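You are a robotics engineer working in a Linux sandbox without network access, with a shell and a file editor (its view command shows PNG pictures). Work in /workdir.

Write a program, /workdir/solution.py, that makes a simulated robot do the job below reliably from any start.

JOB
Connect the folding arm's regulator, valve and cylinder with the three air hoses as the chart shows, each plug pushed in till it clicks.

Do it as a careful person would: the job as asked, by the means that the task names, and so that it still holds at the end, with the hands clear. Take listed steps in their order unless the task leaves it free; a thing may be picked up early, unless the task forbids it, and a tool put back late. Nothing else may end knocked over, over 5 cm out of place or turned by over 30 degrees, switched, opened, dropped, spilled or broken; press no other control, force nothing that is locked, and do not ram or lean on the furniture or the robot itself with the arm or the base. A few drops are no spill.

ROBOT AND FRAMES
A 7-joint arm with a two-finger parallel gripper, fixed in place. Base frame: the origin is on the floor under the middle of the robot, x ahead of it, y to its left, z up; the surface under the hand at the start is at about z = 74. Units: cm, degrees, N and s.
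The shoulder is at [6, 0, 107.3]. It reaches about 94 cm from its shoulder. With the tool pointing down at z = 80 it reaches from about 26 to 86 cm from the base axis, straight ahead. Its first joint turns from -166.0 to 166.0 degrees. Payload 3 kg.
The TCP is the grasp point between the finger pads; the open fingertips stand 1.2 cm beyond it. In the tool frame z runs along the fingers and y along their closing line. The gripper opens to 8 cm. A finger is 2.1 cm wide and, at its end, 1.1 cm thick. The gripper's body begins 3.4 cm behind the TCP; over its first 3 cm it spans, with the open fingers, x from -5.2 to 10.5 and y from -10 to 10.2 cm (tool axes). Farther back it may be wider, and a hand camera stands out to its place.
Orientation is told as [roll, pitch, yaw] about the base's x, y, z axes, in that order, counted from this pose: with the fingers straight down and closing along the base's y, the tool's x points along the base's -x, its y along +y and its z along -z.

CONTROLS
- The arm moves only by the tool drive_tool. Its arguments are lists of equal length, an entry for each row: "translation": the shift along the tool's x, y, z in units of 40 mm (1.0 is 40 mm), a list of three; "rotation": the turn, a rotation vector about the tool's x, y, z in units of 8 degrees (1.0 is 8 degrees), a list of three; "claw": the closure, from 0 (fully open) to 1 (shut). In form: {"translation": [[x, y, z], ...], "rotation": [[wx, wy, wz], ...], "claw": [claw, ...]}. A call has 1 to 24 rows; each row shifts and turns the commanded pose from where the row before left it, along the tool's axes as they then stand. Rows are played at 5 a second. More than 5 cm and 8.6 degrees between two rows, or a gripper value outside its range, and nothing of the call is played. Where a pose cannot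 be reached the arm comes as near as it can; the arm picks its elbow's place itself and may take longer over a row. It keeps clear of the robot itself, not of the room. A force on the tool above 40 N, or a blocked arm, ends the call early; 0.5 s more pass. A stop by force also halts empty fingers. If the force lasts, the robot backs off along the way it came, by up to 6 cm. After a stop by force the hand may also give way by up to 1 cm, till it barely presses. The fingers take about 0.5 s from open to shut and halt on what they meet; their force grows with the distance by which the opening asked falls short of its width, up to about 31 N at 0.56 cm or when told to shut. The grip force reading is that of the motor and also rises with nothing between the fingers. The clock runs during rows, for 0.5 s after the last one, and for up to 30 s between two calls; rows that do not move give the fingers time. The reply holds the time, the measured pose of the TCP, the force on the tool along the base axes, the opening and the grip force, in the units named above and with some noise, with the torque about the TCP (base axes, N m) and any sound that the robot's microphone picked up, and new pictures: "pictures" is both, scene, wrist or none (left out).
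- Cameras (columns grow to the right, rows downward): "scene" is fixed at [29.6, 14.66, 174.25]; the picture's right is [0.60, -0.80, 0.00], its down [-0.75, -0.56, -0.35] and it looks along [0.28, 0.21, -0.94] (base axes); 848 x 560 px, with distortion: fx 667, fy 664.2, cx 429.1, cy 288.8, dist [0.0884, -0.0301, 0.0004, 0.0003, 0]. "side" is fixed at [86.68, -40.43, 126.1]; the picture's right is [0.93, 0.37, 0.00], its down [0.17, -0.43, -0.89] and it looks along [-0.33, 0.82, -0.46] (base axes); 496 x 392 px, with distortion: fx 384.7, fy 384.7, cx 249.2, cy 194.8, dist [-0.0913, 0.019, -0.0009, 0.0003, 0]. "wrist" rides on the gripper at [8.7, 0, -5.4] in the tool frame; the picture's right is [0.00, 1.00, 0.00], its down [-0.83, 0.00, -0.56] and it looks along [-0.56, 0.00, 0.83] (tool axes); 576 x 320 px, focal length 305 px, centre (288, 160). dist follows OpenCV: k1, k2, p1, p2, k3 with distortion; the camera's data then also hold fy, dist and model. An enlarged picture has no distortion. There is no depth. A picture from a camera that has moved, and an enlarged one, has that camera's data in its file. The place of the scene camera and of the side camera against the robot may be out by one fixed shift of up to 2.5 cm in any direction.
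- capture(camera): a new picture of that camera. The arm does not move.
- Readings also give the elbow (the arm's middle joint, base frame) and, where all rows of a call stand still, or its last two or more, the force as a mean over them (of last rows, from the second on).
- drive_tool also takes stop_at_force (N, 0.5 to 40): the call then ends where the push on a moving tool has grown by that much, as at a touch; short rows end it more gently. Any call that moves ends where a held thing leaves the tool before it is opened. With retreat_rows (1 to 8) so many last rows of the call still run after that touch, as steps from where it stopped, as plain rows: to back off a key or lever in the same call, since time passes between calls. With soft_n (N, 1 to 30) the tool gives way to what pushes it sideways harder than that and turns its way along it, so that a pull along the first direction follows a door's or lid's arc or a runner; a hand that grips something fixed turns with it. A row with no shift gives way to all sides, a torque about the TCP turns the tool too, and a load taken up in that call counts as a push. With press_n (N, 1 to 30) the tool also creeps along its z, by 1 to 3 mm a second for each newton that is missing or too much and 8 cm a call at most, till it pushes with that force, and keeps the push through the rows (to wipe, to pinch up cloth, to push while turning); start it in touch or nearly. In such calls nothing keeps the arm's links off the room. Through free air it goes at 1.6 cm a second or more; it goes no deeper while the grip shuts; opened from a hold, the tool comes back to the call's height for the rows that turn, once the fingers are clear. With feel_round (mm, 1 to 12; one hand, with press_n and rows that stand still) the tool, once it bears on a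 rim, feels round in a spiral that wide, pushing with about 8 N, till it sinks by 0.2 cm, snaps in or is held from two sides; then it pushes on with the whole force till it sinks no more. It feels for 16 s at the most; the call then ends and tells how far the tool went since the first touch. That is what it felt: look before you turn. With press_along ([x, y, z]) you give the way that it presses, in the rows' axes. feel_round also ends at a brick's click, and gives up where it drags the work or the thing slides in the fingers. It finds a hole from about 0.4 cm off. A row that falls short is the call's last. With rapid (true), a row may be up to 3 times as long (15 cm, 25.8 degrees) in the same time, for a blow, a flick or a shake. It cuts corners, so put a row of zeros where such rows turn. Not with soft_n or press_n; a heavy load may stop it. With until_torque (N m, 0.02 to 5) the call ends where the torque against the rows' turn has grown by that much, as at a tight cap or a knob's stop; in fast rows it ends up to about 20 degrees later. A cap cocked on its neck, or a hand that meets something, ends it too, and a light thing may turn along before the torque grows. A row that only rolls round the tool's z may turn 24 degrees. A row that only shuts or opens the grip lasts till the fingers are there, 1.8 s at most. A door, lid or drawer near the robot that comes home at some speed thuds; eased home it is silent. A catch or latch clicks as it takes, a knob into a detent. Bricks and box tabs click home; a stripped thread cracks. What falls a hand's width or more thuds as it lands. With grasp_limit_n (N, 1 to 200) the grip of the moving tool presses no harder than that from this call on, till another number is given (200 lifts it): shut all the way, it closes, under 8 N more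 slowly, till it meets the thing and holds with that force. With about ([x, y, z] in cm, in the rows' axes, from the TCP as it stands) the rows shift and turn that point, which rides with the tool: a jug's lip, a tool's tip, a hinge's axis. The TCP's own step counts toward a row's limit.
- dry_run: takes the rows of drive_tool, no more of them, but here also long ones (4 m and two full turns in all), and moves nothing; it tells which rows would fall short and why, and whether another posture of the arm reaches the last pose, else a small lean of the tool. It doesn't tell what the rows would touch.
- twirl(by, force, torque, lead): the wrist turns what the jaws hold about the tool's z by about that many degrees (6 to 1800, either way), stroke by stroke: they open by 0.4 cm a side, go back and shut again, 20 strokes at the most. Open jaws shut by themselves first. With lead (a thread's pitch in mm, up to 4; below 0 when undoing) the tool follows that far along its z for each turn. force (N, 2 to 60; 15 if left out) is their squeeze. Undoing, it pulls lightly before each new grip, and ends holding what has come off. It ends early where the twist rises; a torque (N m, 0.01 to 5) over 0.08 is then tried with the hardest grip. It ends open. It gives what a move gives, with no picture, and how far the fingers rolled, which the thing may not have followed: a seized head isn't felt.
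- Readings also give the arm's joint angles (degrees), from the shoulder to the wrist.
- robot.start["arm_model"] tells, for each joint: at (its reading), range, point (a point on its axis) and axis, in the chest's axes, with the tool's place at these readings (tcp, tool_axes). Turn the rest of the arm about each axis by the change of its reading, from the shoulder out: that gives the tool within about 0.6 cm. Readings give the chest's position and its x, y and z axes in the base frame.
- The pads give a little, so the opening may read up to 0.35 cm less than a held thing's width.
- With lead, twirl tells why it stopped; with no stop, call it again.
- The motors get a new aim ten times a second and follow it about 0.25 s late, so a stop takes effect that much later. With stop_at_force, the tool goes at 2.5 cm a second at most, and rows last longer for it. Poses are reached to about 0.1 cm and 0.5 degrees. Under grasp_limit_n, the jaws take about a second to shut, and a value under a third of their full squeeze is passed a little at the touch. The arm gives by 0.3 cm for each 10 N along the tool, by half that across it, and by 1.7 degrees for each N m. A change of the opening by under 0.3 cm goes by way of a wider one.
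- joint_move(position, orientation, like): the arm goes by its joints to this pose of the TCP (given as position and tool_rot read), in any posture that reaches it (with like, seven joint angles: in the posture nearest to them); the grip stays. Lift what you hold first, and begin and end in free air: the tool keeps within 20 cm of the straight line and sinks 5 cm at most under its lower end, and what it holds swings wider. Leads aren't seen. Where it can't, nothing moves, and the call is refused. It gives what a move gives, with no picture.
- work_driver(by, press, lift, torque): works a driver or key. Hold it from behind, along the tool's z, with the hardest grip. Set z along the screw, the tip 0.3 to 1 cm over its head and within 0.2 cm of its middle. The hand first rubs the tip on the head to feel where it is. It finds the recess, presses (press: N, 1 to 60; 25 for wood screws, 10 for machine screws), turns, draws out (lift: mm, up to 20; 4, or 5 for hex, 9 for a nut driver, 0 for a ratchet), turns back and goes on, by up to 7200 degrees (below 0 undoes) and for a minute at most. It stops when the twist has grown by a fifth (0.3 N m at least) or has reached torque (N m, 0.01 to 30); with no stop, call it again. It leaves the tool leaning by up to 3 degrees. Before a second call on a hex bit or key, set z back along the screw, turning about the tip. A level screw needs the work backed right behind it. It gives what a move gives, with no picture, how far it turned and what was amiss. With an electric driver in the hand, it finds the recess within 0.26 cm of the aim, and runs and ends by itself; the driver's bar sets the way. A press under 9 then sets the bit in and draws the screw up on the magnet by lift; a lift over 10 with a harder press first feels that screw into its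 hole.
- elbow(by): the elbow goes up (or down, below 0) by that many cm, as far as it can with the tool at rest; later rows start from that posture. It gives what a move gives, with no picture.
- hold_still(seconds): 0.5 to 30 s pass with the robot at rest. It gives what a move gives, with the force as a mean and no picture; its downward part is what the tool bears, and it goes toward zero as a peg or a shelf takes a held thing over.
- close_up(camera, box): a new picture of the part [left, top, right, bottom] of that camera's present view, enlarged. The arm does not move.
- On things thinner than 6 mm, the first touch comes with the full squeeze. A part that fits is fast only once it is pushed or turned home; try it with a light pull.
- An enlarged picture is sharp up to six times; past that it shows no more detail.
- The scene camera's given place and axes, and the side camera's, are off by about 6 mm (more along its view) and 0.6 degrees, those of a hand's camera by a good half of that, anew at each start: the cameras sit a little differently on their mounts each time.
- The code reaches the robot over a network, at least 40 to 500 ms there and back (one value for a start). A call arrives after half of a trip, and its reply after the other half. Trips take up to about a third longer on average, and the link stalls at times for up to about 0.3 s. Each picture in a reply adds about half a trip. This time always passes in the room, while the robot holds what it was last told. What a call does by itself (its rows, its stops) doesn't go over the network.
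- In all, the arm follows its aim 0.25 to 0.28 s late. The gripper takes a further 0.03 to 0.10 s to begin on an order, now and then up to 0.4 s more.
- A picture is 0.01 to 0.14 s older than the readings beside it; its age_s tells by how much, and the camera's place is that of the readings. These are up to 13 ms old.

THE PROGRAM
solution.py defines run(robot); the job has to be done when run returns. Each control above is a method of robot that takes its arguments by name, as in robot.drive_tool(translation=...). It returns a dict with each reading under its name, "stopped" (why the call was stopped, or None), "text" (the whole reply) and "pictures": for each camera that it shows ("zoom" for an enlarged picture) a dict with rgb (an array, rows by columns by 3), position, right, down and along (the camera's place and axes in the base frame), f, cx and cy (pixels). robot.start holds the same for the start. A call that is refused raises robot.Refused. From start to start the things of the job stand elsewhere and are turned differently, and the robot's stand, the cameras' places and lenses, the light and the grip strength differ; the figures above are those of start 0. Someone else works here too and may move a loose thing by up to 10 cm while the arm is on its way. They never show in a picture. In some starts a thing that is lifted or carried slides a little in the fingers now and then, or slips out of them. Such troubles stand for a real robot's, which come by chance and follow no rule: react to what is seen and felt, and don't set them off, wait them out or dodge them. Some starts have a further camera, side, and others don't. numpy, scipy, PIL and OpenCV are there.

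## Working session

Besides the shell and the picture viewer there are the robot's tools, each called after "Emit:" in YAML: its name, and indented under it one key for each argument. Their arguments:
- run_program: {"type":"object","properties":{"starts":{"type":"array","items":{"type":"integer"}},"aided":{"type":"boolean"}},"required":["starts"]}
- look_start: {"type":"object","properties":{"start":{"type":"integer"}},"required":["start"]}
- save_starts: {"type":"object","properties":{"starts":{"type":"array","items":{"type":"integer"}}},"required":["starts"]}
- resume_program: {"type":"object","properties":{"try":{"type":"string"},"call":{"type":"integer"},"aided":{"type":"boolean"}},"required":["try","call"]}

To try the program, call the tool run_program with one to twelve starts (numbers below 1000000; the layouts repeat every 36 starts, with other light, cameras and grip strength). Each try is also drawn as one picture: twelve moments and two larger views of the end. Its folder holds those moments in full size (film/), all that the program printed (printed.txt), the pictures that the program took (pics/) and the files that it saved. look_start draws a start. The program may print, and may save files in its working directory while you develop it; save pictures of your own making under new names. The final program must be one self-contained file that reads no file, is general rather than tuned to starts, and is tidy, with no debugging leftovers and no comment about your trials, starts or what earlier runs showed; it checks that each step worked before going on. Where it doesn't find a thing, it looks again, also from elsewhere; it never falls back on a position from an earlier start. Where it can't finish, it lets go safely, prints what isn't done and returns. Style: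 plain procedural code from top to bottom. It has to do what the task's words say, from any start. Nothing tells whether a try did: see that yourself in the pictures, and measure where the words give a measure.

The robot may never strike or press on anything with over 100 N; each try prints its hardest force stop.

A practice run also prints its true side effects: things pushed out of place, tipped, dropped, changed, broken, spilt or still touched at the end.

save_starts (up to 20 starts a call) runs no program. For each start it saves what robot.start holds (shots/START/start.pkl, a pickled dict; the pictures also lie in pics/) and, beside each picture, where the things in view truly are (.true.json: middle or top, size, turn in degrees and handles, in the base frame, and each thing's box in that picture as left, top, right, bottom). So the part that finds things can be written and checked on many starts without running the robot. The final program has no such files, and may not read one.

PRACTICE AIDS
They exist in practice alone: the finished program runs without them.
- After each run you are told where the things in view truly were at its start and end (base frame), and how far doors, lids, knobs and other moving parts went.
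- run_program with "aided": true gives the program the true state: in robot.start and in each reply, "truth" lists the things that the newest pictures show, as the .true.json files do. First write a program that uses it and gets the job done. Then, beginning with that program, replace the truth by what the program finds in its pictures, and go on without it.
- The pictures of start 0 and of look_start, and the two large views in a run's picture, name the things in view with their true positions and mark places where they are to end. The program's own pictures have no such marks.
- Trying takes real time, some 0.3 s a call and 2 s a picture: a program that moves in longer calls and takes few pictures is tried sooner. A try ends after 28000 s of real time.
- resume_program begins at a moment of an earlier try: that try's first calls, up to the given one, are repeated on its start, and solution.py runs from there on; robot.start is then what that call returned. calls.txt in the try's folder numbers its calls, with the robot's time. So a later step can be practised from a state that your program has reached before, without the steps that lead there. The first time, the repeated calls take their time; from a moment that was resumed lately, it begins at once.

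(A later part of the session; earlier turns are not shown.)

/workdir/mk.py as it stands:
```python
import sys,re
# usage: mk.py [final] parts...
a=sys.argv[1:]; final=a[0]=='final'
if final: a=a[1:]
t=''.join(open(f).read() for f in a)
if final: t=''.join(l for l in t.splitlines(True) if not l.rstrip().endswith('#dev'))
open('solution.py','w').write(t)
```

```bash
cd /workdir; ls; cat b.sh; wc -l src/*.py; cat src/a_head.py src/b_move.py
```

```text
b.sh
ba.py
col.py
geo.py
lib.py
mk.py
mont.py
mp.py
pics
runs
shots
solution.py
src
start0
t_col.py
t_dbg.py
t_plan.py
t_plugs.py
t_rough.py
t_sc.py
t_show.py
tri.py
v
vs.py
cd /workdir; python3 mk.py $1 src/a_head.py src/b_move.py src/c_rail.py src/d_plugs.py src/e_plan.py src/f_act.py $( [ -z "$1" ] && echo src/z_dev.py ); python3 -c "import solution"
   66 src/a_head.py
  250 src/b_move.py
  137 src/c_rail.py
  178 src/d_plugs.py
  172 src/e_plan.py
  206 src/f_act.py
   15 src/x_collect.py
   23 src/z_dev.py
 1047 total
"""Connect the regulator, the valve and the cylinder with the three air hoses.

The hand camera finds the rail and is calibrated on its six ports. From then on all is told in the
rail's frame: the origin is on the bench under the mouth of port B, x points into the ports, y to
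the left and z up. A pose is [x, y, z, heading, tilt, roll] in cm and degrees; with a positive tilt
the fingers point forward and the camera hangs low behind them. A plug is [x, y, z, heading, pitch].

Each round looks the bench over and then does one thing: it pushes a plug into its port, or it draws
a plug that the fingers can't get at into the open.
"""
import cv2
import numpy as np
from scipy.optimize import least_squares
from scipy.spatial.transform import Rotation

# The chart: each hose with its left and its right port.
CHART = {"blue": ("OUT", "P"), "yellow": ("B", "UP"), "red": ("A", "DOWN")}
COLOURS = tuple(CHART)

# When each port has its turn, other things being equal: the valve's crowded ports come first.
PORT_TURN = {"B": 0.0, "P": 0.3, "A": 0.4, "UP": 1.8, "OUT": 1.9, "DOWN": 2.0}

# The rail and what stands on it. Boxes are given by two corners.
BENCH_HEIGHT = 74.0
PORT_Y = {"OUT": 16.5, "P": 4.5, "B": 0.0, "A": -4.5, "DOWN": -16.0, "UP": -29.0}
PORT_Z = 5.15
PLATE = np.array([[0.4, -41.5, 0.0], [9.4, 24.5, 0.8]])
FIXTURES = np.array([
    PLATE,
    [[1.0, 14.2, 0.8], [5.6, 18.8, 13.1]],     # regulator
    [[0.3, 14.5, 8.5], [1.0, 18.5, 12.5]],     # its gauge
    [[1.6, 14.8, 13.1], [5.0, 18.2, 16.6]],    # its knob
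    [[2.5, 18.8, 4.3], [4.1, 21.6, 6.0]],      # its inlet
    [[1.0, -7.0, 0.8], [5.6, 7.0, 8.4]],       # valve
    [[1.6, -7.8, 8.4], [5.0, 5.0, 11.4]],      # its solenoid
    [[1.0, -41.0, 0.8], [5.8, -14.0, 8.4]],    # cylinder
    [[10.0, -45.0, 0.0], [40.0, 28.0, 27.0]],  # where the chart stands
] + [[[0.0, y - 1.0, PORT_Z - 1.0], [1.0, y + 1.0, PORT_Z + 1.1]] for y in PORT_Y.values()])

# The tilts at which the hand clears what stands over each port, the best first.
PORT_TILTS = {"OUT": (30,), "P": (22, 16, 30), "B": (22, 16, 30), "A": (22, 16, 30),
              "DOWN": (20, 12, 6, 30), "UP": (20, 12, 6, 30)}

# A plug, measured from the middle of its hexagon along its axis.
HEX_HALF, HEX_FLAT, TIP, HOSE_RADIUS = 1.35, 0.74, 2.75, 0.33
PLUG_PARTS = ((0.0, 1.35, 0.8), (-1.8, 0.5, 0.42), (-2.8, 0.6, 0.33))    # middle, half length, radius
GRIP_BACK = 0.55

# The arm in the base frame, and the hand in the tool frame.
SHOULDER = np.array([6.0, 0.0, 107.3])
FINGERS_DOWN = np.diag([-1.0, 1.0, -1.0])
CAMERA_PLACE = np.array([8.7, 0.0, -5.35])
CAMERA_AXES = np.array([[0.0, 1.0, 0.0], [-0.8275, 0.0, -0.5614], [-0.5614, 0.0, 0.8275]])
HAND_BODY = np.array([
    [[-1.9, -10.2, -4.6], [1.9, 10.2, -3.4]],
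    [[-2.9, -10.2, -12.0], [2.9, 10.2, -4.6]],
    [[-5.3, -1.5, -8.4], [-2.8, 1.5, -4.7]],
    [[2.9, -1.5, -9.0], [11.2, 1.5, -6.6]],
    [[7.0, -1.4, -6.6], [9.8, 1.4, -5.1]],
    [[-6.0, -6.0, -28.0], [6.0, 6.0, -12.0]],
])
FINGER_ROW = 254    # below this row the fingers are in the hand camera's picture
FULL_GAP = 8.0
TRAVEL_Z, CARRY_Z = 24.0, 8.3
UP = np.array([0.0, 0.0, 1.0])
AHEAD = np.array([1.0, 0.0, 0.0])


# ---------------------------------------------------------------- geometry

def turn(heading, tilt=0.0, roll=0.0):
    """The axes (columns) of a frame whose x points along the heading and rises by the tilt."""
    return Rotation.from_euler("ZYX", [heading, -tilt, roll], degrees=True).as_matrix()


def tool_axes(pose):
    return turn(*pose[3:]) @ FINGERS_DOWN


def shifted(pose, by):
    return np.r_[pose[:3] + by, pose[3:]]


def wrapped(heading):
    """The heading in the range through which the wrist can turn."""
    return (heading + 150.0) % 360.0 - 150.0


def port_mouth(port):
    return np.array([0.0, PORT_Y[port], PORT_Z])


def seat(port):
    """The plug as it sits when it is home in this port."""
    return np.r_[port_mouth(port) - HEX_HALF * AHEAD, 0.0, 0.0]


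def in_frame_of(plug, points):
    return (points - plug[:3]) @ turn(plug[3], plug[4])


def box_distance(points, box):
    """The signed distance of points from a box."""
    beyond = np.maximum(box[0] - points, points - box[1])
    return np.linalg.norm(np.maximum(beyond, 0.0), axis=-1) + np.minimum(beyond.max(axis=-1), 0.0)


def in_base(bot, pose):
    """A pose as the robot tells it: position, and roll, pitch and yaw."""
    angles = Rotation.from_matrix(bot["axes"] @ turn(*pose[3:])).as_euler("xyz", degrees=True)
    return bot["origin"] + bot["axes"] @ pose[:3], angles


def joint_guess(bot, pose):
    """Roughly the joint angles at this pose, with the elbow straight up."""
    position = in_base(bot, pose)[0] - SHOULDER
    bearing = np.degrees(np.arctan2(position[1], position[0]))
    yaw = np.degrees(np.arctan2(bot["axes"][1, 0], bot["axes"][0, 0])) + pose[3]
    return [bearing, 15.0, 0.0, 100.0, 0.0, 65.0, bearing - yaw]


def spare_reach(bot, pose):
    """By how much the arm could stretch farther at this pose."""
    along = bot["axes"] @ tool_axes(pose)[:, 2]
    to_wrist = bot["origin"] + bot["axes"] @ pose[:3] - 20.7 * along - SHOULDER
    axial = to_wrist @ along
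    return 71.0 - np.hypot(axial, np.linalg.norm(to_wrist - axial * along) - 8.8)


def in_reach(bot, pose):
    return spare_reach(bot, pose) > 0.0 and -198.0 < joint_guess(bot, pose)[6] < 108.0


# ---------------------------------------------------------------- moving

def take_reply(bot, reply):
    bot["reply"] = reply
    bot["heard"] += " " + str(reply.get("heard") or "")
    return reply


def tool_pose(bot):
    reply = bot["reply"]
    place = bot["axes"].T @ (np.array(reply["position"]) - bot["origin"])
    axes = bot["axes"].T @ Rotation.from_euler("xyz", reply["tool_rot"], degrees=True).as_matrix()
    heading, pitch, roll = Rotation.from_matrix(axes).as_euler("ZYX", degrees=True)
    return np.r_[place, wrapped(heading), -pitch, roll]


def row_between(here, there):
    """The translation and the rotation of the row for drive_tool that leads from here to there."""
    axes = tool_axes(here)
    spin = Rotation.from_matrix(axes.T @ tool_axes(there)).as_rotvec(degrees=True)
    return (axes.T @ (there[:3] - here[:3]) / 4.0).tolist(), (spin / 8.0).tolist()


def move(bot, *poses, step=4.0, rest=0, **options):
    """Go through the poses in straight lines. Tells whether the arm got to the end."""
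    way = [tool_pose(bot)]
    for goal in poses:
        change = goal - way[-1]
        count = int(max(np.linalg.norm(change[:3]) / step, np.linalg.norm(change[3:]) / 6.5)) + 1
        way += list(np.linspace(way[-1], goal, count + 1)[1:])
    way += way[-1:] * rest
    for first in range(0, len(way) - 1, 24):
        part = way[first:first + 25]
        shifts, turns = zip(*map(row_between, part, part[1:]))
        reply = take_reply(bot, bot["robot"].drive_tool(
            translation=list(shifts), rotation=list(turns), claw=[bot["claw"]] * len(shifts), **options))
        miss = tool_pose(bot) - part[-1]
        note("   mv", tool_pose(bot).round(1), reply["joint angles"], reply["contact_force"], reply["finger_gap"], reply.get("heard") or "")  #dev
        if reply["stopped"] or np.linalg.norm(miss[:3]) > 1.2 or np.abs(miss[3:]).max() > 5.0:
            (note if options.get("stop_at_force") == 18 else print)("   stop:", (reply["stopped"] or "short")[15:50], tool_pose(bot).round(1), "goal", poses[-1].round(1))  #dev
            return False
    return True


def drawn_in(bot, pose):
    """The pose, drawn in toward the robot as far as it is out of reach."""
    inward = (bot["axes"].T @ (SHOULDER - bot["origin"]) - pose[:3]) * [1.0, 1.0, 0.0]
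    for _ in range(40):
        if spare_reach(bot, pose) > 1.0:
            break
        pose = shifted(pose, inward / np.linalg.norm(inward))
    return pose


def aloft(bot, pose):
    """The pose over this one from which the hand can go anywhere."""
    return drawn_in(bot, np.r_[pose[:2], TRAVEL_Z, pose[3], min(pose[4], 5.0), 0.0])


def rise(bot):
    """Take the empty hand up. A hose that hangs on it is shed by turning to one side."""
    for swing in (70.0, -140.0, 70.0, 0.0):
        here = tool_pose(bot)
        if here[2] > TRAVEL_Z - 1.0 or move(
                bot, np.r_[here[:2], max(here[2], 12.0), here[3:]], aloft(bot, here), stop_at_force=4):
            break
        here = tool_pose(bot)
        if here[2] > 11.0 and bot["reply"]["stopped"]:
            lower = np.r_[min(here[0], -4.0), here[1], max(here[2] - 4.0, 11.0), here[3:]]
            move(bot, lower, lower + [-4.0, 0.0, 0.0, swing, 0.0, 0.0], stop_at_force=8)
    unwind(bot)


def unwind(bot):
    """Bring the arm back to its plain posture where it has wound its shoulder or its wrist round."""
    joints = bot["reply"]["joint angles"]
    if abs(joints[2]) < 50.0 and abs(joints[4]) < 70.0:
        return
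    here = tool_pose(bot)
    clear = np.array([-14.0, np.clip(here[1], -20.0, 15.0), 38.0])
    move(bot, np.r_[clear, here[3:]])
    plain = np.r_[clear, 0.0, 0.0, 0.0]
    position, angles = in_base(bot, plain)
    try:
        take_reply(bot, bot["robot"].joint_move(
            position=position.tolist(), orientation=angles.tolist(), like=joint_guess(bot, plain)))
        note("   unwound", joints, bot["reply"]["joint angles"], bot["reply"]["stopped"])  #dev
    except bot["robot"].Refused:
        print("The arm could not be unwound; going on as it is.")


def settle_on(bot, pose, within=0.08, **options):
    """Take out what the arm's friction leaves of the way to a pose close by."""
    for _ in range(3):
        miss = pose - tool_pose(bot)
        if np.linalg.norm(miss[:3]) < within and np.abs(miss[3:]).max() < 0.8:
            break
        if not move(bot, pose - 0.25 * miss, **options):
            return False
    return True


def set_gap(bot, gap):
    """Open or shut the fingers where they stand, and tell the opening that they then have."""
    bot["claw"] = float(np.clip(1.0 - gap / FULL_GAP, 0.0, 1.0))
    still = [[0.0, 0.0, 0.0]] * 3
    reply = bot["robot"].drive_tool(translation=still, rotation=still, claw=[bot["claw"]] * 3)
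    return take_reply(bot, reply)["finger_gap"]


# ---------------------------------------------------------------- cameras

def make_view(bot, picture, on_hand=True):
    """A picture with its camera in the working frame, and the hand camera's mount put right."""
    axes = np.array([picture["right"], picture["down"], picture["along"]], float) @ bot["axes"]
    view = {
        "rgb": np.asarray(picture["rgb"]),
        "place": bot["axes"].T @ (np.asarray(picture["position"], float) - bot["origin"]),
        "axes": axes,
        "focal": np.array([picture["f"], picture.get("fy", picture["f"])], float),
        "centre": np.array([picture["cx"], picture["cy"]], float) - 0.5,
        "dist": np.asarray(picture.get("dist", np.zeros(5)), float),
    }
    return remounted(view, bot["mount"]) if on_hand else view


def remounted(view, mount):
    """The view of a camera that is shifted and turned on its mount, along its own axes."""
    axes = Rotation.from_rotvec(mount[3:], degrees=True).as_matrix().T @ view["axes"]
    return dict(view, place=view["place"] + mount[:3] @ view["axes"], axes=axes)


def project(view, points):
    """The pixels of points, and their depths."""
    local = (points - view["place"]) @ view["axes"].T
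    depth = local[..., 2]
    flat = local[..., :2] / np.maximum(depth, 0.1)[..., None]
    if view["dist"].any():
        square = np.minimum((flat ** 2).sum(axis=-1, keepdims=True), 1.5)
        flat = flat * (1.0 + view["dist"][0] * square + view["dist"][1] * square ** 2)
    return flat * view["focal"] + view["centre"], depth


def sample(view, image, points):
    """What an image of this view holds at a grid of points; 0 outside the picture."""
    pixels = project(view, points)[0].astype(np.float32)
    return cv2.remap(image, pixels[..., 0], pixels[..., 1], cv2.INTER_LINEAR)


def ramp(values, low, high):
    return np.clip((values - low) / (high - low), 0.0, 1.0)


def colour_maps(rgb):
    """For each hose colour, how much each pixel has it, from 0 to 1."""
    def over_half(strength, least):
        peak = np.clip(cv2.dilate(strength, np.ones((5, 5))), least, 1.35 * least)
        return ramp(strength / peak, 0.4, 0.75)

    r, g, b = np.moveaxis(rgb.astype(np.float32) + 5.0, 2, 0)
    redness, yellowness = (r - g) / (r + g), (g - b) / (g + b)
    return {
        "blue": over_half(0.03 - yellowness, 0.23),
        "red": over_half(redness + 0.1, 0.45) * (1.0 - ramp(yellowness, 0.2, 0.32)),
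        "yellow": over_half(yellowness - 0.03, 0.36) * ramp(redness, -0.14, -0.06),
    }


def aiming_pose(bot, target, heading, tilt, roll, distance, low=0.0):
    """The pose from which the hand camera sees the target, that far below its picture's middle."""
    axes = turn(heading, tilt, roll) @ FINGERS_DOWN
    sight = axes @ (CAMERA_AXES[2] + low * CAMERA_AXES[1])
    place = target - distance * sight / np.linalg.norm(sight) - axes @ CAMERA_PLACE
    return drawn_in(bot, np.r_[place, heading, tilt, roll])


def hand_view(bot):
    return make_view(bot, bot["robot"].capture(camera="wrist")["pictures"]["wrist"])


def view_from(bot, pose):
    move(bot, pose, rest=2)
    return hand_view(bot)
```

```bash
cd /workdir; cat src/c_rail.py src/d_plugs.py
```

```text
# ---------------------------------------------------------------- finding the rail

def set_frame(bot, place, heading):
    """Make the frame at this place and heading, told in the working frame, the working frame."""
    bot["origin"] = bot["origin"] + bot["axes"] @ place
    bot["axes"] = bot["axes"] @ turn(heading)


def find_plate(view, middle, span, cell, headings):
    """The best fit of the yellow plate on the bench: its score, and the rail frame that it gives."""
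    yellow = colour_maps(view["rgb"])["yellow"]
    steps = np.arange(-span, span, cell)
    grid = np.stack(np.meshgrid(steps, steps, [0.7], indexing="ij"), axis=-1)[:, :, 0]
    width, length = np.round((PLATE[1, :2] - PLATE[0, :2]) / cell).astype(int) | 1
    rim = 2 * int(2.5 / cell)
    best = (-1.0, None, None)
    for heading in headings:
        points = grid @ turn(heading).T + middle
        seen = sample(view, yellow, points)
        inner = cv2.blur(seen, (length, width), borderType=cv2.BORDER_CONSTANT)
        outer = cv2.blur(seen, (length + rim, width + rim), borderType=cv2.BORDER_CONSTANT)
        around = outer * (length + rim) * (width + rim) / (length * width) - inner
        score = inner - 1.5 * around
        at = np.unravel_index(score.argmax(), score.shape)
        if score[at] > best[0]:
            best = (score[at], points[at] - turn(heading) @ np.r_[PLATE.mean(axis=0)[:2], 0.7], heading)
    return best


def spot_rail(bot, sweep):
    """Set the rough rail frame from the fixed cameras or, with sweep, from a look round with the
    hand camera. Tells whether the rail was seen."""
    bot["origin"], bot["axes"] = BENCH_HEIGHT * UP, np.eye(3)
    fixed = [name for name in ("scene", "side") if name in bot["robot"].start["pictures"]]
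    for source in (30.0, 0.0, -30.0, -60.0, 60.0) if sweep else fixed:
        if sweep:
            view = view_from(bot, np.r_[turn(source) @ [48.0, 0.0, 42.0], source, 0.0, 0.0])
        else:
            view = make_view(bot, bot["robot"].capture(camera=source)["pictures"][source], False)
        score, place, heading = find_plate(
            view, np.array([55.0, 0.0, 0.0]), 100.0, 0.7, np.arange(-90.0, 90.0, 2.5))
        if score > 0.3:
            if turn(heading)[:, 0] @ place < 0.0:
                place = place + 2.0 * turn(heading) @ np.r_[PLATE.mean(axis=0)[:2], 0.0]
                heading += 180.0
            set_frame(bot, place, heading)
            note("rough rail", round(score, 2), place.round(1), heading)  #dev
            return True
    return False


def find_bore(view, guess, span):
    """The pixel of the port's mouth near a guess, and how well it matches: a dark bore, a grey
    ring and a brass face."""
    cell, half = 0.04, 19
    count = half + int(span / cell)
    steps = np.arange(-count, count + 1) * cell
    face = guess + np.stack(np.meshgrid([0.0], steps, steps, indexing="ij"), axis=-1)[0]
    patch = sample(view, view["rgb"].astype(np.float32), face)
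    radius = np.hypot(*np.mgrid[-half:half + 1, -half:half + 1])[..., None] * cell
    bore, ring = ramp(radius, 0.32, 0.36), ramp(radius, 0.40, 0.44)
    pattern = (1 - bore) * [25, 28, 28] + (bore - ring) * [125, 125, 120] + ring * [105, 80, 20]
    blur = 0.9 * np.linalg.norm(guess - view["place"]) / view["focal"][0] / cell
    pattern = cv2.GaussianBlur(pattern.astype(np.float32), (0, 0), blur)
    disc = np.repeat(radius < 0.72, 3, axis=2).astype(np.float32)
    match = cv2.matchTemplate(patch, pattern, cv2.TM_CCOEFF_NORMED, mask=disc)
    match = np.nan_to_num(match, nan=0.0, posinf=0.0, neginf=0.0)
    i, j = np.add(np.unravel_index(match[1:-1, 1:-1].argmax(), np.subtract(match.shape, 2)), 1)
    offsets = [0.5 * (a - c) / min(a - 2 * b + c, -1e-6)
               for a, b, c in (match[i - 1:i + 2, j], match[i, j - 1:j + 2])]
    found = face[i + half, j + half] + np.r_[0.0, np.clip(offsets, -1.0, 1.0)] * cell
    return project(view, found)[0], match[i, j]


def fit_ports(views, guess, span):
    """Fit the rail frame (place, heading) and the camera's mount to the ports in the views.
    Gives these ten numbers, the count of sightings that agree, and their scatter in pixels."""
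    def as_seen(view, unknowns):
        view = remounted(view, unknowns[4:])
        axes = turn(unknowns[3])
        return dict(view, place=(view["place"] - unknowns[:3]) @ axes, axes=view["axes"] @ axes)

    sightings = []
    for index, view in enumerate(views):
        view = as_seen(view, guess)
        for port in PORT_Y:
            (u, v), _ = project(view, port_mouth(port))
            sight = port_mouth(port) - view["place"]
            if 20 < u < 556 and 20 < v < FINGER_ROW - 10 and sight[0] > 0.55 * np.linalg.norm(sight):
                pixel, match = find_bore(view, port_mouth(port), span)
                if match > 0.6:
                    sightings.append((index, port_mouth(port), pixel))
    if len(sightings) < 3:
        return guess, 0, np.inf

    def misses(unknowns):
        seen = [as_seen(view, unknowns) for view in views]
        errors = [project(seen[index], mouth)[0] - pixel for index, mouth, pixel in sightings]
        return np.r_[np.ravel(errors), 0.3 * unknowns[4:], 0.05 * unknowns[:4]]

    fit = least_squares(misses, guess, loss="soft_l1", f_scale=0.3)
    errors = np.linalg.norm(fit.fun[:-10].reshape(-1, 2), axis=1)
    return fit.x, int((errors < 1.0).sum()), float(np.median(errors))


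def measure_rail(bot, variant):
    """Refine the rail frame from above, then calibrate it and the camera's mount on the ports."""
    unwind(bot)
    middle = np.array([4.0, -8.0, 0.0])
    for _ in range(3):
        view = view_from(bot, aiming_pose(bot, middle, 0.0, -5.0, 0.0, 50.0 + 3.0 * variant))
        score, place, heading = find_plate(view, middle, 55.0, 0.25, np.arange(-10.0, 10.1, 0.5))
        note("plate", round(score, 2), place.round(2), heading)  #dev
        if score < 0.25:
            return False
        set_frame(bot, place, heading)
        if np.linalg.norm(place) < 7.0:
            break
    looks = [(-22.0, 15.0, 22.0, 0.0), (0.0, 30.0, 20.0, 0.0), (0.0, 0.0, 18.0, 22.0),
             (0.0, 0.0, 0.0, 0.0), (0.0, 0.0, 28.0, 0.0), (0.0, 0.0, 18.0, -22.0),
             (0.0, -30.0, 20.0, 0.0), (10.0, 0.0, 20.0, 0.0)]
    views = []
    for y, heading, tilt, roll in looks:
        target = np.array([0.0, y + variant, PORT_Z])
        pose = aiming_pose(bot, target, heading, tilt, roll, 25.0 + variant, low=0.1)
        views.append(view_from(bot, pose))
    unknowns = np.zeros(10)
    for span in (1.6, 0.6, 0.3):
        unknowns, count, scatter = fit_ports(views, unknowns, span)
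        note("ports", unknowns.round(3), count, round(scatter, 3))  #dev
    if count < 16 or scatter > 0.5:
        return False
    set_frame(bot, unknowns[:3], unknowns[3])
    bot["mount"] = unknowns[4:]
    return True


# ---------------------------------------------------------------- finding hoses and plugs

def sight_lines(view, pixels):
    """The directions in which the hand camera sees these pixels."""
    flat = (pixels - view["centre"]) / view["focal"]
    lines = np.concatenate([flat, np.ones_like(flat[..., :1])], axis=-1) @ view["axes"]
    return lines / np.linalg.norm(lines, axis=-1, keepdims=True)


def read_colours(view):
    """Add to a view, for each colour: where it shows, where it could be told at all, and how many
    pixels deep each pixel lies within it."""
    maps = colour_maps(view["rgb"])
    in_sight = np.ones(view["rgb"].shape[:2], np.float32)
    in_sight[FINGER_ROW:] = 0.0
    off_rail = in_sight.copy()
    lines = sight_lines(view, np.indices(in_sight.shape[::-1]).T).astype(np.float32) + 1e-9
    for low, high in (FIXTURES + [[-0.1], [0.1]] - view["place"]).astype(np.float32):
        enters, leaves = np.minimum(low / lines, high / lines), np.maximum(low / lines, high / lines)
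        off_rail[np.maximum(enters.max(axis=-1), 0.0) < leaves.min(axis=-1)] = 0.0
    maps["yellow"] = maps["yellow"] * off_rail
    for colour in COLOURS:
        own = maps[colour] * in_sight
        others = cv2.dilate(np.max([maps[c] for c in COLOURS if c != colour], axis=0), np.ones((3, 3)))
        bridged = np.minimum(cv2.morphologyEx(own, cv2.MORPH_CLOSE, np.ones((9, 9))), others)
        solid = cv2.resize(np.maximum(own, bridged), None, fx=3, fy=3) > 0.5
        inside = cv2.distanceTransform(solid.astype(np.uint8), cv2.DIST_L2, 5) / 3.0
        told = np.where(own > 0.5, 1.0, (1.0 - others) * (off_rail if colour == "yellow" else in_sight))
        view[colour] = np.dstack([own, told, inside[1::3, 1::3]]).astype(np.float32)
    return view


def carve(views):
    """For each colour, the points over the bench that have it in all views that show them: rows of
    x, y, z and the half width of the thing there."""
    xs, ys, heights = np.arange(-48.0, 12.0, 0.25), np.arange(-68.0, 54.0, 0.25), np.arange(0.35, 8.0, 0.4)
    ground = np.stack(np.meshgrid(xs, ys, [0.0]), axis=-1)[:, :, 0]
    total, count, against = np.zeros((3, len(COLOURS), len(heights)) + ground.shape[:2], np.float32)
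    for view in views:
        on_ground = ((ground - view["place"]) @ view["axes"].T).astype(np.float32)
        for level, height in enumerate(heights):
            right, down, depth = cv2.split(on_ground + np.float32(height * view["axes"][:, 2]))
            size = np.maximum(depth, 0.1) / np.float32(view["focal"][0])
            u, v = right / size + np.float32(view["centre"][0]), down / size + np.float32(view["centre"][1])
            for index, colour in enumerate(COLOURS):
                own, told, inside = cv2.split(cv2.remap(view[colour], u, v, cv2.INTER_LINEAR))
                total[index, level] += told * inside * size
                count[index, level] += told
                against[index, level] += told * (1.0 - own)
    enough = count > np.where(heights < 1.3, 1.6, 2.6)[:, None, None]
    widths = np.where(enough & (against < 0.2 * count + 0.1), total / np.maximum(count, 1.0), 0.0)
    clouds = {}
    for colour, width in zip(COLOURS, widths):
        level = (width - 0.012 * heights[:, None, None]).argmax(axis=0)
        width = np.take_along_axis(width, level[None], axis=0)[0]
        clouds[colour] = np.dstack([ground[..., :2], heights[level], width])[width > 0.1]
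    return clouds


def plug_outline(plug, place, lines):
    """By how much lines of sight miss a plug [x, y, z, heading, pitch] and the root of its hose."""
    axes = turn(plug[3], plug[4])
    start, lines = (place - plug[:3]) @ axes, lines @ axes
    across = np.maximum(np.hypot(lines[:, 1], lines[:, 2]), 0.05)
    nearest = start - ((lines[:, 1:] @ start[1:]) / across ** 2)[:, None] * lines
    off_axis = np.hypot(nearest[:, 1], nearest[:, 2])
    misses = []
    for middle, half, radius in PLUG_PARTS:
        chord = np.sqrt(np.maximum(radius ** 2 - off_axis ** 2, 1e-3))
        past_end = (np.abs(nearest[:, 0] - middle) - half) * across - chord * np.abs(lines[:, 0])
        misses.append(np.maximum(off_axis - radius, past_end))
    return np.min(misses, axis=0), nearest[:, 0]


def patches_around(views, colour, point):
    """The pixels round a point in each view: camera, lines of sight, colour, weight, pixel size."""
    patches = []
    for view in views:
        pixel, depth = project(view, point)
        size = max(depth, 3.0) / view["focal"][0]
        steps = np.arange(-3.8, 3.8, max(size, 0.1)) / size
        pixels = (pixel + np.stack(np.meshgrid(steps, steps), axis=-1)).astype(np.float32)
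        own, told, _ = cv2.remap(view[colour], pixels, None, cv2.INTER_LINEAR).reshape(-1, 3).T
        lines = sight_lines(view, pixels.reshape(-1, 2))
        patches.append((view["place"], lines[told > 0.05], own[told > 0.05], told[told > 0.05], max(size, 0.1)))
    return patches


def outline_errors(plug, patches):
    """For each patch, how its pixels differ from the plug's outline, and the weight of those near it."""
    for place, lines, own, told, size in patches:
        miss, along = plug_outline(plug, place, lines)
        told = told * (1.0 - ramp(-along, 2.6, 3.0))
        yield (ramp(-miss, -size, size) - own) * told, told * (miss < 0.35) * size ** 2


def misfit(plug, patches):
    return sum((errors ** 2).sum() for errors, _ in outline_errors(plug, patches))


def faults(plug, patches):
    """For each patch that shows the plug, the share of its outline that does not agree."""
    return [np.average(np.abs(errors), weights=near) for errors, near in outline_errors(plug, patches)
            if near.sum() > 3.0]


def fit_plug(patches, guess):
    """The plug that fits the patches best and does not dip into the bench."""
    def misses(plug):
        dip = max(HEX_FLAT + HEX_HALF * abs(np.sin(np.radians(plug[4]))) - plug[2] - 0.04, 0.0)
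        return np.concatenate([errors for errors, _ in outline_errors(plug, patches)] + [[0.05 * plug[4], 60.0 * dip]])

    return least_squares(misses, guess, x_scale=[0.1, 0.1, 0.1, 3.0, 3.0], max_nfev=20, ftol=1e-4).x


def find_plugs(views, colour, cloud):
    """The plugs of a colour that lie about, the best fit first."""
    found = []
    thick = cloud[cloud[:, 3] > 0.5]
    for port in PORT_Y:
        thick = thick[np.linalg.norm(thick[:, :3] - seat(port)[:3], axis=1) > 2.4]
    for _ in range(6):
        if len(thick) == 0:
            break
        spot = thick[thick[:, 3].argmax(), :3]
        thick = thick[np.linalg.norm(thick[:, :2] - spot[:2], axis=1) > 1.6]
        patches = patches_around(views, colour, spot)
        guesses = [np.r_[spot, heading, 0.0] for heading in range(-150, 210, 15)]
        plug = fit_plug(patches, min(guesses, key=lambda guess: misfit(guess, patches)))
        shares = faults(plug, patches)
        note("  cand", colour, spot.round(1), plug.round(2), np.round(shares, 2))  #dev
        if len(shares) >= 2 and np.mean(shares) < 0.2 and all(
                np.linalg.norm(plug[:3] - seat(port)[:3]) > 1.8 for port in PORT_Y):
            found.append((np.mean(shares), plug))
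    plugs = []
    for _, plug in sorted(found, key=lambda entry: entry[0]):
        if all(np.linalg.norm(plug[:3] - other[:3]) > 1.4 for other in plugs):
            plugs.append(plug)
    return plugs


def plug_in_port(views, colour, port):
    """The plug that the views show in this port, however far in, or None."""
    patches = patches_around(views, colour, seat(port)[:3])
    guesses = [seat(port) - [out, 0.0, 0.0, 0.0, 0.0] for out in np.arange(-0.2, 1.5, 0.1)]
    plug = min(guesses, key=lambda guess: misfit(guess, patches))
    shares = faults(plug, patches)
    note("  port", port, round(plug[0] + HEX_HALF, 2), np.round(shares, 2))  #dev
    return plug if shares and np.median(shares) < 0.33 else None


def survey(bot, variant):
    """Look the bench over: the views, the hoses' points, the plugs in ports and those lying about.
    Each variant looks from other places."""
    rise(bot)
    back, aside, farther = ((0.0, 0.0, 0.0), (-8.0, 4.0, 8.0), (3.0, -5.0, -3.0))[variant % 3]
    looks = [(0.0, -16.0, -90.0, 0.0), (-15.0, -40.0, -10.0, -15.0), (-15.0, -17.0, 0.0, -3.0),
             (-15.0, 5.0, 0.0, -25.0), (-15.0, 30.0, 5.0, -5.0), (0.0, 14.0, 90.0, 0.0)]
    views = []
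    for x, y, heading, tilt in looks:
        target = np.array([x + back * (x < 0.0), y + aside, 0.0])
        pose = aiming_pose(bot, target, heading, tilt, 0.0, 44.0 + farther, low=-0.1)
        if not move(bot, pose, rest=2):
            unwind(bot)
            move(bot, pose, rest=2)
        views.append(read_colours(hand_view(bot)))
    scene = {"views": views, "clouds": carve(views), "in_port": {}, "loose": {}}
    for colour, ports in CHART.items():
        for port in ports:
            plug = plug_in_port(views, colour, port)
            if plug is not None:
                scene["in_port"][port] = plug
        missing = sum(port not in scene["in_port"] for port in ports)
        scene["loose"][colour] = find_plugs(views, colour, scene["clouds"][colour])[:missing]
    keep(bot, scene)  #dev
    return scene
```

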